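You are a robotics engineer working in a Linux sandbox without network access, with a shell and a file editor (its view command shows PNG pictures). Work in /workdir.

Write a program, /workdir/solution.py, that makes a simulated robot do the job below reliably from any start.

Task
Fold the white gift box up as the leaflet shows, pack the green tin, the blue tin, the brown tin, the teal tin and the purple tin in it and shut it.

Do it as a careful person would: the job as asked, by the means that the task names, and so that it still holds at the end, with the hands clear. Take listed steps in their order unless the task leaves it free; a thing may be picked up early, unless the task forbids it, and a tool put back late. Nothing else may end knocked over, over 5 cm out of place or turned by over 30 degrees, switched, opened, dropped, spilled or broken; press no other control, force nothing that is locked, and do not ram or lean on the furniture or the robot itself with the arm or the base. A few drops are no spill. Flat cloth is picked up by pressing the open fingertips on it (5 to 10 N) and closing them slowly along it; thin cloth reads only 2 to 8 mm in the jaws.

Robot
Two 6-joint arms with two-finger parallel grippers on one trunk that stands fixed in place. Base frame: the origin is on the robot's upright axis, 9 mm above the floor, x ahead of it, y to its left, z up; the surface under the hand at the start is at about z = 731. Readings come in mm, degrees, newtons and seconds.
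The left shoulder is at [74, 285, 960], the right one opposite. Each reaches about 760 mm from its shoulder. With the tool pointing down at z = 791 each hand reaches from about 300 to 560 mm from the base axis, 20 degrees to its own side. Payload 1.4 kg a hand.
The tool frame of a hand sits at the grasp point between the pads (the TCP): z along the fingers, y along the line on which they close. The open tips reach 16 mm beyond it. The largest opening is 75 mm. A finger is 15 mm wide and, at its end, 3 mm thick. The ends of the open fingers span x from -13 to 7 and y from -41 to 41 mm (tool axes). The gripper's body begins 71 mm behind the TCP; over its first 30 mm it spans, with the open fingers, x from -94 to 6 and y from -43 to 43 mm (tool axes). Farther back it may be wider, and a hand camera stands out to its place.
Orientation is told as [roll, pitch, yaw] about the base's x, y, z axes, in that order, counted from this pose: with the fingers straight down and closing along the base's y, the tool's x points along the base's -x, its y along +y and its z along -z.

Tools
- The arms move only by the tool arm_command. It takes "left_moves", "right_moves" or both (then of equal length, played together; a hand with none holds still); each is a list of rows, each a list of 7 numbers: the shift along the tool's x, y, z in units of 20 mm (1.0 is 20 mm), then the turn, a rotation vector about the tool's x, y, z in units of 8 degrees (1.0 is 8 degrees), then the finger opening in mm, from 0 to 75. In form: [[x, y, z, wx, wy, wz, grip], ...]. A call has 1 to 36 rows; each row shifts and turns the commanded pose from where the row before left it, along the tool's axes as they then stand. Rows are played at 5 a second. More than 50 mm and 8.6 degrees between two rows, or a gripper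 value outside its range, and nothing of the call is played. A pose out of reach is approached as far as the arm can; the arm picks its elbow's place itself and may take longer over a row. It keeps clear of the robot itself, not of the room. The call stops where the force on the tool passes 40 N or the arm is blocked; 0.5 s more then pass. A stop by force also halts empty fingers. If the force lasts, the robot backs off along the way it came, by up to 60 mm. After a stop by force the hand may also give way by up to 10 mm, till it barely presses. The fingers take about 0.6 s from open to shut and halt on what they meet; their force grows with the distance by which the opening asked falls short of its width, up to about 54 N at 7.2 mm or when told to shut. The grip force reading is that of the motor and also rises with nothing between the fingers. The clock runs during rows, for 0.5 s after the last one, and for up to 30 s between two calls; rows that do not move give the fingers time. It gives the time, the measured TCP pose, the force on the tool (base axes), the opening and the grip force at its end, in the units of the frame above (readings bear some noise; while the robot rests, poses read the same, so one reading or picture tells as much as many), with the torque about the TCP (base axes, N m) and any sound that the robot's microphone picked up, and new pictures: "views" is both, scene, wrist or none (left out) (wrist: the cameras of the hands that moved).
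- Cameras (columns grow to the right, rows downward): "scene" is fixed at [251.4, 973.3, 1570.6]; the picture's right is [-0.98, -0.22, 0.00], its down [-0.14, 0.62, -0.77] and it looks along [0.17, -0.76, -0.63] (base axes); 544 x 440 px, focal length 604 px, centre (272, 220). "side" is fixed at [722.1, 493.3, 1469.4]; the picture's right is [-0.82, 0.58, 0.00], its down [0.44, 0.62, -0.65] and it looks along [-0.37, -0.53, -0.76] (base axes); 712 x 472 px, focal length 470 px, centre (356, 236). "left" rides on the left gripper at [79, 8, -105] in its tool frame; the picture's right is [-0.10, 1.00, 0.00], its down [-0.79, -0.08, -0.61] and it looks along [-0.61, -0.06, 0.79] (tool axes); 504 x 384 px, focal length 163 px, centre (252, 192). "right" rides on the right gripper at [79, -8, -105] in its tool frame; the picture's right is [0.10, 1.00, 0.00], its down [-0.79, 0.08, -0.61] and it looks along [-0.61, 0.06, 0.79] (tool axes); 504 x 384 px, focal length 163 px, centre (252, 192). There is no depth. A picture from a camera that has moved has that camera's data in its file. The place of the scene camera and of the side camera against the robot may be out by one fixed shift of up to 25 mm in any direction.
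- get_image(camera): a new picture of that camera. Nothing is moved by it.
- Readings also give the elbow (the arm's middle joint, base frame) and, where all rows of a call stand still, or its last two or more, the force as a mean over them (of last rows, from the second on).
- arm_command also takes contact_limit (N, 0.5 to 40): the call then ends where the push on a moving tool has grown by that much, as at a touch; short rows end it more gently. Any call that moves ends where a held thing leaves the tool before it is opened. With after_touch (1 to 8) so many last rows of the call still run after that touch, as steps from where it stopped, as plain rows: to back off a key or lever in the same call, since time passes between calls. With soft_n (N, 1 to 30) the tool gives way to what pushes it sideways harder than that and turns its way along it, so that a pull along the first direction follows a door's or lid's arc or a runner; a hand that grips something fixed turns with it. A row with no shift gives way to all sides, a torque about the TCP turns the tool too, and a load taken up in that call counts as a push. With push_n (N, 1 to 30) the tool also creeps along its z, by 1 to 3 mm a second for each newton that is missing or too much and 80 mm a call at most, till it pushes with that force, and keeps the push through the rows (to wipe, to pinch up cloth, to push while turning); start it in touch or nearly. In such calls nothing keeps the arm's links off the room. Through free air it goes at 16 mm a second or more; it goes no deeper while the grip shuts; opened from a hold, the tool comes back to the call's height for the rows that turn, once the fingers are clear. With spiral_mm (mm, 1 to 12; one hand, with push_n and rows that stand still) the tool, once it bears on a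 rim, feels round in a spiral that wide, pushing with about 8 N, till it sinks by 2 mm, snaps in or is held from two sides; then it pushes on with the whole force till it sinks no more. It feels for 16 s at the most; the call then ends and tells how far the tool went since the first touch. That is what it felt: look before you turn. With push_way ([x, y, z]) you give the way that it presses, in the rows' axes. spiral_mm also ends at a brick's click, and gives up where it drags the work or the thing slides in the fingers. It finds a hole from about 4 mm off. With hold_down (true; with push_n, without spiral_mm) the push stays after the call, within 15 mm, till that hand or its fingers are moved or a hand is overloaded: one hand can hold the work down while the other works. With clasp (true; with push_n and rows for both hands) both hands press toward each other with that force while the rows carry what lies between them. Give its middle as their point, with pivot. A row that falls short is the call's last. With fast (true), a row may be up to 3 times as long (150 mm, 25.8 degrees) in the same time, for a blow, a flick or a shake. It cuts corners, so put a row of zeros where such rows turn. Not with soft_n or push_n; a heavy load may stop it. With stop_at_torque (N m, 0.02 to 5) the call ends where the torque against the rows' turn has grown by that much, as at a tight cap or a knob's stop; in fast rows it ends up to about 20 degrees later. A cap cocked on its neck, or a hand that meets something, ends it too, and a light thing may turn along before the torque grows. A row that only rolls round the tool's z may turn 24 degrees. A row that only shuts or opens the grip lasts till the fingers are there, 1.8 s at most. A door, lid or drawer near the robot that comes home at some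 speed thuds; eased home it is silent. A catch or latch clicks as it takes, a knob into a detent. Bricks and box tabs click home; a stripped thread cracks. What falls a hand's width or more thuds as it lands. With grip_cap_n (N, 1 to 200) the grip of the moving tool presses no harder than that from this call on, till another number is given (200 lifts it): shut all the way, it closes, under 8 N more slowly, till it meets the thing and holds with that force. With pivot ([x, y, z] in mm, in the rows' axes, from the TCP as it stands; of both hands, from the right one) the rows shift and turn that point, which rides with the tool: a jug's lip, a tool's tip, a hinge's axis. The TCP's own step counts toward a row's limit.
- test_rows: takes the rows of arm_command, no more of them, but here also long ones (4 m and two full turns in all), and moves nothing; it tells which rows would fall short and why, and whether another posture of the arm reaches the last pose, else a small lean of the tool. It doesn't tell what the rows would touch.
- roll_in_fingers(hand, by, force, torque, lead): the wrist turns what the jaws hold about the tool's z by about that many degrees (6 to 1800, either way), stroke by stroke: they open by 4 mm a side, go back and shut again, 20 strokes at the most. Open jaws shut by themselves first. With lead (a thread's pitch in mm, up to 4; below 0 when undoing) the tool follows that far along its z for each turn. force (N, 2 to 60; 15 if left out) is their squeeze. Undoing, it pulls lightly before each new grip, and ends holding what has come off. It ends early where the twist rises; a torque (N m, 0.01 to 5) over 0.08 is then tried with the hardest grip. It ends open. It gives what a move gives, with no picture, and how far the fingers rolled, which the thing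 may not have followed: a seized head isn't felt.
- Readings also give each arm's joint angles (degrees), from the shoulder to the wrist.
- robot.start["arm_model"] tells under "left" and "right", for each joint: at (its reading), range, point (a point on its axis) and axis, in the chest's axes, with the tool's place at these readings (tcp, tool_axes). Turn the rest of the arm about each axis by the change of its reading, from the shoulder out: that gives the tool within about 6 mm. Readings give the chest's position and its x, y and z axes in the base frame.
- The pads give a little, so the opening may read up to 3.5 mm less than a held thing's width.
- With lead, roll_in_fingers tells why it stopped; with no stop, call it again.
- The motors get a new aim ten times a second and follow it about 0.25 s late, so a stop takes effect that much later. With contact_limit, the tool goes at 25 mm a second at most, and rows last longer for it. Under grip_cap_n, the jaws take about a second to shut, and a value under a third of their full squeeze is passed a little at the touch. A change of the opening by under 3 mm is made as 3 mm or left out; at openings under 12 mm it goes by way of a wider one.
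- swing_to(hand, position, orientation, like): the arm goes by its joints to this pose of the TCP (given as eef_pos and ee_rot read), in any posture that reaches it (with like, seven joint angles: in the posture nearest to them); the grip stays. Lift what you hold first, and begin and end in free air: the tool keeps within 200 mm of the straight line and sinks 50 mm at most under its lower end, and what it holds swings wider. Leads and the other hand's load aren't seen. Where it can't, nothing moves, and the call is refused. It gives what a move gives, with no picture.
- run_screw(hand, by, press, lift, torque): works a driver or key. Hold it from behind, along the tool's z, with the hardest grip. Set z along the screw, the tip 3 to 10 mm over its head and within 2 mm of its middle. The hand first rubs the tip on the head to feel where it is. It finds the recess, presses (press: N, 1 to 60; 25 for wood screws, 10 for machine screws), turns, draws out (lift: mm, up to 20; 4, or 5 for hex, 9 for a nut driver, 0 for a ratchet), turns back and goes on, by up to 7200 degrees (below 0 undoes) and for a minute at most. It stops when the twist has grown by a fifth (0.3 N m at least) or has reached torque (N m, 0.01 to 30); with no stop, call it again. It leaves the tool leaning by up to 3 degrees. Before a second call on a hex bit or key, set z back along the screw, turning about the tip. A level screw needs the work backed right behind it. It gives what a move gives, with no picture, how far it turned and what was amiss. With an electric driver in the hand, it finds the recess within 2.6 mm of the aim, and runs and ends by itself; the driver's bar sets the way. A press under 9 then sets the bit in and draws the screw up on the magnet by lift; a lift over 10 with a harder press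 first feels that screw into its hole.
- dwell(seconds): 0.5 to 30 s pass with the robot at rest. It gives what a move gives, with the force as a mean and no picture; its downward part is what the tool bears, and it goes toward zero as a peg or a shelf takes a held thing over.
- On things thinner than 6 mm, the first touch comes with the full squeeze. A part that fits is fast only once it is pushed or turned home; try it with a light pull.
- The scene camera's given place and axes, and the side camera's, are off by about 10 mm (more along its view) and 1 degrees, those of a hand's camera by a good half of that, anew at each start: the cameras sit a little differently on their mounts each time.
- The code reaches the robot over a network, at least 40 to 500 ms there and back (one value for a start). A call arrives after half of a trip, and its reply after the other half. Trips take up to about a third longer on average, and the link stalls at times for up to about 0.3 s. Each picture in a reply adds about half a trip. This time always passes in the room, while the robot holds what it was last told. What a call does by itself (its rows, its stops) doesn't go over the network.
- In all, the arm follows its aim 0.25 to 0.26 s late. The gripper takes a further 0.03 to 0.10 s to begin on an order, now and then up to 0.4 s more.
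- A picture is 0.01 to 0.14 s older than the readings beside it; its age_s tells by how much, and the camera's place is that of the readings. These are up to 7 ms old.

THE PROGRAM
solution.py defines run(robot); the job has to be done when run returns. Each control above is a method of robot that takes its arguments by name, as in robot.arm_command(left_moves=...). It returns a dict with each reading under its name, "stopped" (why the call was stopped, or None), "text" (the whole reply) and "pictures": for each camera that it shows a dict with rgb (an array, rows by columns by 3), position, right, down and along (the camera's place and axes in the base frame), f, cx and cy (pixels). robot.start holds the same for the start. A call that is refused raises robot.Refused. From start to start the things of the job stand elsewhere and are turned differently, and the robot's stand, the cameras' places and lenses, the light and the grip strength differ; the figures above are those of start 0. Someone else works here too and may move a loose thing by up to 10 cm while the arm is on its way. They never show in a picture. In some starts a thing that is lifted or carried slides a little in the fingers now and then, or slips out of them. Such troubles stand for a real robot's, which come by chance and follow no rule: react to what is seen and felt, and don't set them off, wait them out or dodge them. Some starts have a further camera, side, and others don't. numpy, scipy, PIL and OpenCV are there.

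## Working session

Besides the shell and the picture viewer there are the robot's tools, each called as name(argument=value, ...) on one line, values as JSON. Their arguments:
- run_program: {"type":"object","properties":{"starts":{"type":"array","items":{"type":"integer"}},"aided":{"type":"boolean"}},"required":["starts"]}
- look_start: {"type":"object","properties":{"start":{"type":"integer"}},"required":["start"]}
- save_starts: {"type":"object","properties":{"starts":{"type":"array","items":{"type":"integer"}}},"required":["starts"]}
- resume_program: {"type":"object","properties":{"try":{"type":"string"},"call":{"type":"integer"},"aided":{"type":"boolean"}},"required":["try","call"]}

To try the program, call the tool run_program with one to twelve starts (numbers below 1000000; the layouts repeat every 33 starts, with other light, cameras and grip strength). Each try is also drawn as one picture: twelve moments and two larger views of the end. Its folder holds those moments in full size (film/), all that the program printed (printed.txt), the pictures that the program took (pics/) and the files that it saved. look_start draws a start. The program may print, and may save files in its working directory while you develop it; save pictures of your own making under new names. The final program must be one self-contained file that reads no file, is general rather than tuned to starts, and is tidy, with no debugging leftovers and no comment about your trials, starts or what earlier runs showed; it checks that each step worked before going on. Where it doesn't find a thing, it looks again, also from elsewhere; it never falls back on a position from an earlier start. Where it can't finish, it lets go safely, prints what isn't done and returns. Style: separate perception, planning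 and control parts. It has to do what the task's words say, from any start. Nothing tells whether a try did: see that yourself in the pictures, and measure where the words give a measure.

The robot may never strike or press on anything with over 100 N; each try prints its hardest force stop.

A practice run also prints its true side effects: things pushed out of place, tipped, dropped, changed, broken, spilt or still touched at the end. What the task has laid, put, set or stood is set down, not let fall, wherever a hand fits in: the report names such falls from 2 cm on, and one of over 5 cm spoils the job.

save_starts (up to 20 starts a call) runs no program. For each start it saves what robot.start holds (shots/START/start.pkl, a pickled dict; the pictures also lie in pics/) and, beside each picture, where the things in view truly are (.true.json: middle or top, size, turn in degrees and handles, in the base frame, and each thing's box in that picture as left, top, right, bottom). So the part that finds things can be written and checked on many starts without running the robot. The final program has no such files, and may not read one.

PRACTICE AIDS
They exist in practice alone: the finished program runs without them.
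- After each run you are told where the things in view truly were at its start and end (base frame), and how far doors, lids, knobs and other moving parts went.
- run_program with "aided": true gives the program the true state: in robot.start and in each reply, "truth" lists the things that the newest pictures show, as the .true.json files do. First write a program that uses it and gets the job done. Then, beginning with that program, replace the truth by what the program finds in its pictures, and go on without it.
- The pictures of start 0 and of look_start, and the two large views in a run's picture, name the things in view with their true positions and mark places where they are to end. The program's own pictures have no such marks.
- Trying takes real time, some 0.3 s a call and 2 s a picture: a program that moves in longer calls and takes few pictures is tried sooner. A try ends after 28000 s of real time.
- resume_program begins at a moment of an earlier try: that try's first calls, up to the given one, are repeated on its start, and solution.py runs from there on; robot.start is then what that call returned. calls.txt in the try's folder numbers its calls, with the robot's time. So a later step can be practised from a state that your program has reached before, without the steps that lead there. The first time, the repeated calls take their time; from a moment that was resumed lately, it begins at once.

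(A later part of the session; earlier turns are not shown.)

```bash
cd /workdir && cat src/e_plan.py src/f_ctl.py
```

```text
# ---------------------------------------------------------------------------
# Planning
# ---------------------------------------------------------------------------

class Trouble(Exception):
    """A step can't be carried out."""


class Aim:
    """Where a tool truly is to be, its opening, and the force (N) and torque (N m) that its fingertips exert."""

    def __init__(self, tool, gap, force=(0, 0, 0), torque=(0, 0, 0), shut=False):
        self.tool, self.gap, self.force, self.torque, self.shut = tool, gap, vec(*force), vec(*torque), shut

    def opening(self):
        return 0.0 if self.shut else np.clip(self.gap, 0, OPEN)

    def toward(self, other, share):
        return Aim(blend(self.tool, other.tool, share), self.gap + share * (other.gap - self.gap),
                   self.force + share * (other.force - self.force), self.torque + share * (other.torque - self.torque),
                   other.shut)

    def placed(self, frame):
        return Aim(frame @ self.tool, self.gap, frame[:3, :3] @ self.force, frame[:3, :3] @ self.torque, self.shut)


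class Mark:
    """One moment of a stroke, in box axes: a spot of the hand lies on a point, the hand is swung
    from the attitude that the planner picks for the stroke, and some creases have new angles."""

    SHUT_TIPS = np.array([(x, side * y, z) for side in (1, -1)
                          for x, y, z in ((5.7, 2, FINGER_END), (-8, 2, FINGER_END), (6.5, 4.5, 0), (-20, 4.5, 0))])

    def __init__(self, point, spot, gap, force=(0, 0, 0), swing=None, angles=None, torque=(0, 0, 0), shut=False,
                 against=None, carry=None):
        self.point, self.spot, self.gap, self.force, self.torque = vec(*point), vec(*spot), gap, force, torque
        self.swing = np.eye(3) if swing is None else swing
        self.carry = np.eye(4) if carry is None else carry
        self.angles, self.shut, self.against = angles or {}, shut, against

    def tools(self, attitudes):
        tools = np.zeros(attitudes.shape[:-2] + (4, 4))
        tools[..., :3, :3] = self.swing @ attitudes
        tools[..., :3, 3] = self.point - tools[..., :3, :3] @ self.spot
        tools[..., 3, 3] = 1
        if self.against is not None:
            bulge = (self.against @ tools[..., :3, :3] @ (self.SHUT_TIPS - self.spot).T).max(-1)
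            tools[..., :3, 3] -= bulge[..., None] * self.against
        return self.carry @ tools

    def aim(self, attitude):
        return Aim(self.tools(attitude), self.gap, self.force, self.torque, self.shut)


class Option:
    """One way to make a stroke: its marks, the attitudes to choose from (with what each costs),
    and the panels that the fingers may come close to."""

    def __init__(self, hand, marks, attitudes, touching, cost=0.0, **details):
        self.hand, self.marks, self.touching, self.details = hand, marks, touching, details
        self.attitudes, self.costs = attitudes[0], attitudes[1] + cost


def attitudes(facings, pitches, rolls, cost=lambda facing, pitch, roll: 0.0):
    grid = [(facing, pitch, roll) for facing in facings for pitch in pitches for roll in rolls]
    turns = Rotation.from_euler("ZXY", [(facing, roll, -pitch) for facing, pitch, roll in grid], degrees=True)
    return turns.as_matrix() @ np.diag([-1.0, 1, -1]), np.array([cost(*angles) for angles in grid])


def block_distance(points, low, high):
    return np.linalg.norm(np.maximum(0, np.maximum(low - points, points - high)), axis=-1)


def sphere_gaps(centres, radii, others):
    """Least gap between each set of spheres and the other spheres (x, y, z, radius)."""
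    if not len(others):
        return np.full(centres.shape[:-2], 1e3)
    squares = (centres ** 2).sum(-1)[..., None] - 2 * centres @ others[:, :3].T + (others[:, :3] ** 2).sum(1)
    return (np.sqrt(np.maximum(squares, 0)) - radii[:, None] - others[:, 3]).min((-1, -2))


class Planner:
    """Picks hand attitudes and ways that stay in reach and clear of the robot, the room and the box."""

    TRUNK = [(vec(-160, -450, 800), vec(160, 450, 850)), (vec(-80, -25, 0), vec(-15, 25, 1500)),
             (vec(0, 245, 850), vec(120, 355, 1005)), (vec(0, -355, 850), vec(120, -245, 1005))]
    ARMS_APART = 12
    TRAVEL_ROOM = {"reach": 0, "box": 26, "bench": 26, "trunk": 6, "things": 22, "screen": 16, "other arm": 10}

    def __init__(self, estimator, clutter, screen):
        self.estimator, self.clutter, self.screen = estimator, clutter, screen
        self.arms, self.box, self.angles = estimator.arms, estimator.box(), estimator.angles()

    def commands(self, hand, tools, mark=None):
        """The poses that have to be commanded, which are what the robot checks against itself."""
        arm, joints = self.arms[hand], self.estimator.readings_for(hand, tools)
        if mark:
            joints = joints + arm.give(joints, self.box[:3, :3] @ mark.force, self.box[:3, :3] @ mark.torque)
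        return arm.chain(joints)[0]

    def spheres(self, hand, commands, tools):
        """The room that an arm takes up, where it is commanded to be and where it is."""
        (commanded, actual), radii = self.arms[hand].hull(np.array([commands, tools]), OPEN)
        centres = np.concatenate([commanded, actual], -2)
        return np.concatenate([centres, np.r_[radii, radii - 8][:, None] + 0 * centres[..., :1]], -1)

    def clearances(self, hand, tools, gap, mark=None, touching=(), others=()):
        """How far (mm) tool poses stay from each kind of hindrance."""
        arm, commands = self.arms[hand], self.commands(hand, tools, mark)
        centres, radii = arm.hull(tools, gap)
        depth = arm.hand_hull(gap)[:, 2]
        count, bulky = len(depth), depth < (-35 if touching else 50)
        frames, to_box = panel_frames({**self.angles, **(mark.angles if mark else {})}), np.full(len(tools), 1e3)
        for name, panel in PANELS.items():
            local = apply(inverse(self.box @ (mark.carry if mark else np.eye(4)) @ frames[name]), centres)
            gaps = block_distance(local, panel.outline.min(0), panel.outline.max(0)) - np.minimum(radii, 42) - CARD / 2
            if name in touching:
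                gaps[:, np.flatnonzero(~bulky)] = 1e3
            to_box = np.minimum(to_box, gaps.min(1))
        checked = arm.hull(commands, OPEN)[0]
        own = np.linalg.norm(checked[:, :count, None] - checked[:, None, -4:], axis=-1) - radii[:count, None] - radii[-4:]
        trunk = [(block_distance(checked, *block) - radii)[:, :count + 3].min(1) for block in self.TRUNK]
        return {"reach": arm.solve(np.array([tools, commands]))[1].min(0) - 2, "box": to_box,
                "bench": (centres[..., 2] - radii)[:, np.flatnonzero(bulky)].min(1) - self.box[2, 3] - 2,
                "trunk": np.min(trunk + [own.min((1, 2))], 0) - 12,
                "things": sphere_gaps(centres[:, :count], radii[:count], self.clutter) - 2,
                "screen": (self.screen(centres) - np.minimum(radii, 42)).min(1) - 5,
                "other arm": sphere_gaps(checked, radii, others) - self.ARMS_APART}

    @staticmethod
    def strain(clearances):
        """A cost that grows as clearances shrink, and steeply where they are used up."""
        scales = {"reach": 6, "box": 4, "bench": 4, "trunk": 10, "things": 6, "screen": 10, "other arm": 14}
        return sum(np.exp(-np.maximum(gap, 0) / scales[kind]) + np.maximum(-gap, 0) for kind, gap in clearances.items())

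    def rank(self, options, others=None, keep=40):
        """The best choices of option and attitude, cheapest first."""
        choices = []
        for option in options:
            hand, costs = option.hand, option.costs.astype(float)
            tools = np.array([self.box @ mark.tools(option.attitudes) for mark in option.marks])
            alive = np.flatnonzero(self.arms[hand].solve(tools)[1].min(0) > 2)
            least = {}
            for mark, at_mark in zip(option.marks, tools):
                if len(alive):
                    here = self.clearances(hand, at_mark[alive], mark.gap, mark, option.touching,
                                           (others or {}).get(hand, ()))
                    fair = np.min(list(here.values()), 0) > -6
                    least = {kind: np.minimum(gap, least.get(kind, gap))[fair] for kind, gap in here.items()}
                    alive = alive[fair]
            if len(alive):
                total = costs[alive] + self.strain(least)
                choices += [SimpleNamespace(hand=hand, attitude=option.attitudes[alive[k]], cost=total[k],
                                            marks=option.marks, tools=tools[:, alive[k]],
                                            least={kind: gap[k] for kind, gap in least.items()}, **option.details)
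                            for k in np.argsort(total)[:keep]]
        return sorted(choices, key=lambda choice: choice.cost)

    def best(self, options, others=None):
        choices = self.rank(options, others, keep=1)
        if not choices:
            raise Trouble("no hand can get there")
        return choices[0]

    def best_pair(self, options, helpers, mismatch=lambda choice, helper: 0.0):
        """The cheapest pair of a stroke and a helping pose of the other hand that keep clear of each other."""
        choices, helping, best = self.rank(options, keep=6), self.rank(helpers), (np.inf, None, None)
        for hand, other in (HANDS, HANDS[::-1]):
            mates = [helper for helper in helping if helper.hand == other][:400]
            if not mates:
                continue
            tools = np.array([mate.tools[-1] for mate in mates])
            hulls = self.spheres(other, self.commands(other, tools, mates[0].marks[-1]), tools)
            for choice in [choice for choice in choices if choice.hand == hand][:40]:
                total = choice.cost + np.array([mate.cost + mismatch(choice, mate) for mate in mates])
                alive, gaps = np.arange(len(mates)), np.full(len(mates), 1e3)
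                for tool, mark in zip(choice.tools[::-1], choice.marks[::-1]):
                    alive = alive[(total + self.strain({"other arm": gaps}))[alive] < best[0] - 0.03]
                    spheres = np.column_stack(self.arms[hand].hull(self.commands(hand, tool, mark), OPEN))
                    gaps[alive] = np.minimum(gaps[alive], sphere_gaps(hulls[alive, :, :3], hulls[0, :, 3], spheres)
                                             - self.ARMS_APART)
                total += self.strain({"other arm": gaps})
                if len(alive) and total[alive].min() < best[0]:
                    index = alive[total[alive].argmin()]
                    choice.least["other arm"], choice.total = gaps[index], total[index]  # DEV
                    best = (total[index], choice, mates[index])
        if best[0] > 14:
            raise Trouble("the two hands can't get there together")
        return best[1:]

    def way(self, hand, start, goal, gap, others):
        """Tool poses along a clear way between two poses, straight in joint space between a few corners."""
        arm, random = self.arms[hand], np.random.default_rng(0)
        first, last = arm.solve(start)[0], arm.solve(goal)[0]

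        def rate(corners):
            corners = [first, *corners, last]
            joints = np.vstack([np.linspace(a, b, int(np.abs((b - a) * (1, 1, 1, 0.6, 0.5, 0.3)).max() / 1.5) + 2)[1:]
                                for a, b in zip(corners, corners[1:])])
            tools = arm.chain(joints)[0]
            gone = np.cumsum(np.linalg.norm(np.diff(np.vstack([first, joints]), axis=0), axis=1))
            share = np.minimum(1, np.minimum(gone, gone[-1] - gone) / 14)
            gaps = self.clearances(hand, tools, gap, others=others)
            nearer_end = (gone > gone[-1] / 2).astype(int)
            short = sum(np.maximum(0, room - (1 - share) * np.maximum(0, room + 2 - ends[kind][nearer_end]) - gaps[kind])
                        for kind, room in self.TRAVEL_ROOM.items())
            return short.max() + 0.1 * short.mean() + gone[-1] / 60, short.max(), corners[1:-1], tools

        def raised(tool, height):
            return np.clip(arm.solve(pose(None, (0, 0, height)) @ tool)[0], *inside)

        ends = self.clearances(hand, np.array([start, goal]), gap, others=others)
        inside = arm.limits[:, 0] + 6, arm.limits[:, 1] - 6
        best = rate([])
        if best[1] > 1:
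            top = max(start[2, 3], goal[2, 3])
            best = min([best] + [rate([raised(start, level - start[2, 3]), raised(goal, level - goal[2, 3])])
                                 for level in top + vec(0, 30, 70, 130)], key=lambda rated: rated[0])
        for attempt in range(400):
            if best[1] < 2 + attempt / 50:
                return best[3]
            corners = best[2] or [first + (last - first) * share for share in (0.3, 0.7)]
            size = random.choice([3, 8, 20]) * vec(1, 1, 1, 1.3, 1.3, 2)
            shared = random.normal(size=6) * size
            best = min(best, rate([np.clip(corner + shared * random.integers(2) + 0.5 * random.normal(size=6) * size,
                                           *inside) for corner in corners]), key=lambda rated: rated[0])
        raise Trouble(f"the {hand} hand has no clear way")

# ---------------------------------------------------------------------------
# Control
# ---------------------------------------------------------------------------

class Rig:
    """Turns aims into rows, making up for the arms' errors, friction and softness."""

    def __init__(self, robot):
        self.robot, self.reply, self.clicks = robot, robot.start, 0
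        self.arms = {name: ArmModel(name, robot.start) for name in HANDS}
        self.estimator = Estimator(self.arms)
        self.commanded = {name: tool_reading(self.reply, name) for name in HANDS}
        self.lag = {name: np.zeros(6) for name in HANDS}
        self.trim = {name: np.zeros(6) for name in HANDS}
        self.aim = {name: Aim(self.tool(name), self.gap(name)) for name in HANDS}
        self.wanted = {name: self.joints(name) for name in HANDS}

    def load(self, name):
        """Torques (N m) that bear on the joints, from how far they trail their commands."""
        read, commanded = self.arms[name].solve(np.array([tool_reading(self.reply, name), self.commanded[name]]))[0]
        return ArmModel.STIFFNESS * (read - commanded)

    def joints(self, name):
        return self.arms[name].solve(tool_reading(self.reply, name))[0] + ArmModel.FLEX * self.load(name)

    def tool(self, name):
        return self.estimator.tool(name, self.joints(name))

    def gap(self, name):
        return self.reply[name + "_finger_gap"]

    def force(self, name):
        """The force on the fingertips that best explains the load on the joints."""
        arm, weights = self.arms[name], 1 / (ArmModel.FRICTION * ArmModel.STIFFNESS)
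        rates = arm.levers(self.joints(name))[0]
        return np.linalg.lstsq(rates * weights[:, None], self.load(name) * weights, rcond=None)[0]

    def view(self, camera):
        pictures = self.reply.get("pictures") or {}
        if camera not in pictures:
            pictures = self.robot.get_image(camera=camera)["pictures"]
        return View(camera, pictures[camera], {name: self.joints(name) for name in HANDS},
                    {name: self.gap(name) for name in HANDS})

    def _command_for(self, name, aim):
        arm, joints = self.arms[name], self.estimator.readings_for(name, aim.tool)
        travel = joints - self.wanted[name]
        self.wanted[name] = joints
        self.lag[name] = np.clip(self.lag[name] + travel / 0.3, -1, 1)
        self.trim[name] *= np.exp(-np.abs(travel).max() / 10)
        return arm.chain(joints + arm.FRICTION * self.lag[name] + self.trim[name]
                         + arm.give(joints, aim.force, aim.torque))[0]

    def _send(self, orders, options):
        """Play orders, each a commanded pose and an opening for each moving hand. Gives those that a stop left over."""
        moves, before = {}, {name: self.joints(name) for name in orders[0]}
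        for order in orders:
            for name, (there, gap) in order.items():
                here, self.commanded[name] = self.commanded[name], there
                row = [*apply(inverse(here), there[:3, 3]) / 20, *rotation_between(here, there) / 8, gap]
                moves.setdefault(name + "_moves", []).append([float(value) for value in row])
        self.reply = self.robot.arm_command(**moves, **options)
        self.clicks += self.reply["text"].count("click")
        for name, joints in before.items():
            self.estimator.arm_moved(name, np.abs(self.joints(name) - joints).max())
        if not self.reply["stopped"] and "out of reach" not in self.reply["text"]:
            return []
        idle = {name: (self.commanded[name], self.aim[name].opening()) for name in HANDS}
        self.commanded = {name: tool_reading(self.reply, name) for name in HANDS}
        row = re.search(r"row (\d+)", self.reply["stopped"] or "")
        return [{**idle, **order} for order in orders[min(int(row[1]) if row else 36, len(orders)) - 1:]]

    @staticmethod
    def _eased(poses, order, millimetres):
        """Orders that lead from these poses to an order in small enough steps."""
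        count = max(steps_between(poses[name], goal, millimetres, 8.4) for name, (goal, _) in order.items())
        return [{name: (blend(poses[name], goal, k / count), gap) for name, (goal, gap) in order.items()}
                for k in range(1, count + 1)]

    def play(self, paths, stride=30.0, sweep=7.5, holding=False, **options):
        """Lead each hand through its aims, at most `stride` mm and `sweep` degrees a row. Card that
        slides between the fingers is reported as a lost load, which only counts when `holding`."""
        orders, poses = [], dict(self.commanded)
        for leg in range(max(map(len, paths.values()))):
            ends = {name: path[min(leg, len(path) - 1)] for name, path in paths.items()}
            count = max(max(steps_between(self.aim[name].tool, end.tool, stride, sweep),
                            int(np.ceil(abs(end.gap - self.aim[name].gap) / max(stride, 4)))) for name, end in ends.items())
            for k in range(1, count + 1):
                aims = {name: self.aim[name].toward(end, k / count) for name, end in ends.items()}
                order = {name: (self._command_for(name, aim), aim.opening()) for name, aim in aims.items()}
                orders += self._eased(poses, order, 48)
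                poses.update({name: goal for name, (goal, _) in order.items()})
            self.aim.update(ends)
        stops = 0
        while orders:
            rest, orders = self._send(orders[:36], options), orders[36:]
            if rest:
                stops += 1
                if holding or stops > 6 or "held thing" not in (self.reply["stopped"] or ""):
                    self.aim = {name: Aim(self.tool(name), aim.gap, shut=aim.shut) for name, aim in self.aim.items()}
                    raise Trouble(self.reply["stopped"] or "a pose was out of reach")
                orders = self._eased(self.commanded, rest[0], 20) + [{**rest[0], **order} for order in rest[1:] + orders]

    def miss(self, name):
        return apply(self.aim[name].tool, (0, 0, FINGER_END)) - apply(self.tool(name), (0, 0, FINGER_END))

    def settle(self, name, tolerance=1.5, tries=3):
        """Take out what friction has left between a free hand and its aim."""
        for _ in range(tries):
            if np.linalg.norm(self.miss(name)) < tolerance:
                return
            self.trim[name] += 0.7 * np.clip(self.wanted[name] - self.joints(name), -2, 2)
            self.play({name: [self.aim[name]]})
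```

```bash
cd /workdir && cat exp/lib1.py
```

```text
import time,pickle
DRY=False;RESUME=None
np.set_printoptions(suppress=True,precision=1,linewidth=200)
TN={'left side':'side-','right side':'side+','left front ear':'front ear-','right front ear':'front ear+','left back ear':'back ear-','right back ear':'back ear+','front wall':'front','wall top':'rim','inner wall':'inner','back wall':'back','lid':'lid','left lid wing':'wing-','right lid wing':'wing+','lid flap':'flap'}
def f1(v): return '['+' '.join(f'{x:.1f}' for x in v)+']'
def f0(v): return '['+' '.join(f'{x:.0f}' for x in v)+']'
OWN=('back','lid','wing+','wing-','flap')
class Spy:
    def __init__(s,robot):
        s.r=robot;s.start=robot.start;s.Refused=robot.Refused;s.n=0;s.calls=[];s.ang={};s.tins=[t['centre'] for t in robot.start.get('truth',[]) if t['name']=='tin'];s.take(robot.start)
    def take(s,r):
        if DRY and s.n: return
        for t in r.get('truth',[]):
            if t['name']=='white gift box':
                s.B=pose(turn(EZ,t['yaw']),[*t['centre'][:2],t['foot_top_z'][0]]); s.bt=f0([*t['centre'],t['yaw'],t['tilt']])
            elif 'now' in t and t['name'][15:] in TN: s.ang[TN[t['name'][15:]]]=t['now']
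    def __getattr__(s,k):
        def f(**kw):
            r=getattr(s.r,k)(**kw);s.n+=1;s.take(r);s.calls.append((k,kw,{a:b for a,b in r.items() if a!='pictures'}))
            extra=[l for l in r['text'].split('\n') if not l.startswith(('stops so','left_','right_','time_s','chest','left joints allow','right joints allow','taken'))]
            if extra: print('   !!',s.n,[e.replace('hand out of reach, approached as far as the arm can','')[:90] for e in extra if 'so far' not in e])
            return r
        return f
class Dev:
    def __init__(s,robot):
        s.spy=Spy(robot)
        ck=RESUME and pickle.load(open('/workdir/runs/%s/%s.ck'%RESUME,'rb'))
        if ck: s.spy.start=ck['start'];s.spy.n=ck['n'];s.spy.ang=ck['ang'];s.spy.B=ck['B'];s.spy.bt='';s.spy.tins=ck['tins']
        s.rig=Rig(s.spy);s.E=E=s.rig.estimator;B=s.spy.B
        E.reset(E.blocks['place'],[*B[:3,3],azimuth(B[:3,0])],[2,2,2,1])
        s.side={h:0 for h in HANDS};s.views=[];s.shown={};s.B0=B
        if ck:
            s.B0=ck['B0'];E.state,E.covariance=ck['E'];vars(s.rig).update(ck['rig']);s.rig.aim={h:Aim(**a) for h,a in ck['aim'].items()};s.shown=dict(s.spy.ang)
            if DRY: robot.r=s.rig.reply
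            return
        if DRY: return
        for k,v in s.spy.ang.items():
            if abs(v)>.5: E.expect_angle(k,v,1.)
        for h in HANDS: E.see_fingers(s.rig.view(h));E.see_box(s.rig.view(h))
    def save(s,name):
        pickle.dump(dict(start=dict(s.spy.start),n=s.spy.n,ang=s.spy.ang,B=s.spy.B,B0=s.B0,tins=s.spy.tins,E=(s.E.state,s.E.covariance),aim={h:vars(a) for h,a in s.rig.aim.items()},rig={k:dict(getattr(s.rig,k)) for k in ('commanded','lag','trim','wanted','reply')}),open(name+'.ck','wb'));print('CKPT',name,s.spy.n)
    def fake(s,name,th):
        if DRY: s.spy.ang[name]=th;s.E.expect_angle(name,th,1)
    def go(s,tag='',stride=30,sweep=7.5,look=False,cap=None,**paths):
        B=s.E.box()
        for h,p in paths.items():
            m=min(s.rig.arms[h].solve(B@a.tool)[1] for a in (p if isinstance(p,list) else [p]))
            if m<3: print('   MARGIN',h,round(m))
        try: s.rig.play({h:[a.placed(B) for a in (p if isinstance(p,list) else [p])] for h,p in paths.items()},stride,sweep,**({'grip_cap_n':cap} if cap else {}))
        except Trouble as e:
            if 'held thing' not in str(e) and 'force on' not in str(e): raise
        if look: s.look(*paths)
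        if tag: s.log(tag,list(paths)[:1])
    def planner(s):
        n=s.B0[:3,:3]@unit(vec(1,0,-.5));o=apply(s.B0,(200,0,0))
        return Planner(s.E,np.array([[*c,29] for c in s.spy.tins]).reshape(-1,4),lambda p:np.hypot(np.maximum((o-p)@n,0),np.maximum(-130-(p-o)@s.B0[:3,1],0)))
    def others(s):
        P=s.planner();return {h:P.spheres(o,s.rig.commanded[o],s.rig.tool(o)) for h,o in (HANDS,HANDS[::-1])}
    def travel(s,h,aim):
        t=s.planner().way(h,s.rig.aim[h].tool,aim.tool,max(aim.gap,s.rig.aim[h].gap),s.others()[h])
        s.rig.play({h:[Aim(x,aim.gap) for x in t[2::3]]+[aim]})
    def park(s,*hands):
        for h in hands or HANDS: s.travel(h,Aim(tool_at((330,380 if h=="left" else -330,s.E.box()[2,3]+(230 if h=="left" else 190)),attitude(0)),75))
    def to(s,c,mark,tag='',top=75):
        a=mark.aim(c.attitude);a=Aim(pose(None,(0,0,max(0,top-mark.point[2])))@a.tool,a.gap)
        s.travel(c.hand,a.placed(s.E.box()));B=s.E.box();s.look(c.hand)
        if np.linalg.norm(apply(B,mark.point)-apply(s.E.box(),mark.point))>8: s.go(look=True,**{c.hand:a})
        s.do(c,[mark],tag,stride=15)
    def see(s,tag,*hands): snap(s,*s.cams);s.log(tag,hands)
    cams=("side",)
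    def measure(s,cams,trials):
        if DRY: return
        vs=[s.rig.view(c) for c in cams];t=time.time();sc=sum(s.E.rate_angles(v,trials) for v in vs);b=trials[sc.argmax()]
        for k,v in b.items(): s.E.expect_angle(k,v,3.)
        for v in vs:
            st=(s.E.state.copy(),s.E.covariance.copy());q=s.E.see_box(v);s.views.append((s.spy.n,{k:x for k,x in vars(v).items() if k not in('grey','slopes')},dict(s.spy.ang),st,(s.E.state.copy(),s.E.covariance.copy())))
        print('   meas',' '.join(f'{k}={v:.0f}>{s.E.angles()[k]:.1f}' for k,v in b.items()),f'sc {sc.max():.0f} q {q:.2f} t {time.time()-t:.1f}')
    def lidm(s,cams,b,l,r=18):
        s.fake('back',b);s.fake('lid',l);s.measure(cams,[dict(back=x,lid=g-x) for x in np.arange(max(0,b-2*r),min(96,b+2*r),5) for g in np.arange(b+l-r,b+l+r,1.5)])
    def onem(s,cams,name,a,r=60): s.fake(name,a);s.measure(cams,[{name:x} for x in np.arange(a-r,a+r,3)])
    def wait(s,t): s.rig.reply=s.rig.robot.dwell(seconds=t)
    def do(s,c,marks,tag='',**kw):
        s.side[c.hand]=np.sign(marks[-1].spot[1])
        s.go(tag,**kw,**{c.hand:[m.aim(c.attitude) for m in marks]})
    def look(s,*hands):
        s.E.expect_shift(*((3,1.5,s.spy.B) if np.linalg.norm((s.E.box()-s.spy.B)[:2,3])>4 or abs(rotation_between(s.E.box(),s.spy.B)[2])>2 else (1.5,.7)))
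        for k,v in s.spy.ang.items():
            if k not in OWN and (abs(v)>.5 or abs(s.E.angles()[k])>.5): s.E.expect_angle(k,v,1.)
        for h in hands if not DRY else []:
            v=s.rig.view(h);st=(s.E.state.copy(),s.E.covariance.copy());q=s.E.see_box(v);s.views.append((s.spy.n,{k:x for k,x in vars(v).items() if k not in('grey','slopes')},dict(s.spy.ang),st,(s.E.state.copy(),s.E.covariance.copy())))
            if q<.8: print('   quality',h,round(q,2))
    def log(s,tag,hands):
        Bi=inverse(s.E.box());o=f'{s.spy.n} {tag}'
        for h in hands:
            sp=finger_spot(s.side[h],s.rig.gap(h))
            o+=f' | {h[0]} aim{f0(apply(Bi@s.rig.aim[h].tool,sp))} at{f0(apply(Bi@s.rig.tool(h),sp))} F{f0(Bi[:3,:3]@s.rig.force(h))} g{s.rig.gap(h):.1f}/{s.rig.reply[h+"_grip_force"]:.0f}'
        print(o,s.spy.bt,' '.join(f'{k}={v:.0f}' for k,v in s.spy.ang.items() if abs(v-s.shown.get(k,0))>1.5));s.shown.update({k:v for k,v in s.spy.ang.items() if abs(v-s.shown.get(k,0))>1.5})
def A(p,R,gap,side=0,F=(0,0,0),x=0.,z=16.): return Aim(tool_at(p,R,finger_spot(side,gap,x,z)),gap,F)
def run(robot):
    d=Dev(robot)
    try: exp(d)
    except Exception:
        import traceback; print(' '.join(l.strip() for l in traceback.format_exc().split('\n')[-7:] if '^^' not in l)[-210:])
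    pickle.dump((dict(robot.start),d.views),open('views.pkl','wb'))
    pickle.dump((dict(d.spy.start),d.spy.calls),open('calls.pkl','wb'))
    print(' '*3100+'.')
LAY={0:(331,12),1:(359,98),2:(355,39),3:(254,113),4:(376,1),5:(378,47),6:(488,249),7:(283,291),8:(515,-77),9:(447,173),10:(461,123),11:(278,198),12:(357,147),13:(396,85),14:(323,41),15:(464,189),16:(502,-14),17:(397,7),18:(395,252),19:(509,-41),20:(362,14),21:(487,-22),22:(322,139),23:(328,74),24:(386,190),25:(487,22),26:(373,61),27:(392,181),28:(487,117),29:(452,29),30:(332,172),31:(416,241)}
def layout(d): return min(LAY,key=lambda k:np.linalg.norm(d.spy.B[:2,3]-LAY[k]))
def tell(*cs):
    for c in cs:
        e=Rotation.from_matrix(c.marks[-1].swing@c.attitude@np.diag([-1.,1,-1])).as_euler('ZXY',degrees=True)
        print('   plan',c.hand,'fpr',f0([e[0],-e[2],e[1]]),'at',f0(c.marks[-1].point),f'cost {c.cost:.2f}',' '.join(f'{k}={v:.0f}' for k,v in c.least.items() if v<25))
def holds(points,angles,gap=60,hands=HANDS,touch=('floor',)):
    att=attitudes(range(-120,121,20),(0,15,30),(0,) if gap else (-30,-15,0,15,30),lambda f,p,r:0)
    return [Option(h,[Mark((*p,3),(5,0,FINGER_END),gap,angles=a) for a in angles],att,touch,p=p) for h in hands for p in points]
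def hold(d,c,F):
    m=c.marks[-1]
    d.to(c,Mark(m.point+(0,0,20),m.spot,m.gap))
    d.do(c,[Mark(m.point,m.spot,m.gap)]+[Mark(m.point,m.spot,m.gap,(0,0,-F*k)) for k in (.3,.6,1,1)],'hold',stride=5)
def unhold(d,c):
    m=c.marks[-1]
    d.do(c,[Mark(m.point,m.spot,m.gap),Mark(m.point+(0,0,40),m.spot,m.gap)],'free',stride=8,look=True)
def why(P,options,others=None,n=3):
    out=[]
    for o in options:
        tools=np.array([P.box@m.tools(o.attitudes) for m in o.marks])
        G=[P.clearances(o.hand,t,m.gap,m,o.touching,(others or {}).get(o.hand,())) for m,t in zip(o.marks,tools)]
        L={k:np.min([g[k] for g in G],0) for k in G[0]};c=P.strain(L)+o.costs;i=c.argmin()
        out.append(SimpleNamespace(hand=o.hand,attitude=o.attitudes[i],cost=c[i],marks=o.marks,least={f'{k}@{np.argmin([g[k][i] for g in G])}':v[i] for k,v in L.items()}))
    tell(*sorted(out,key=lambda c:c.cost)[:n])
def snap(d,*cams):
    for cam in cams if not DRY else []: d.rig.view(cam)
```

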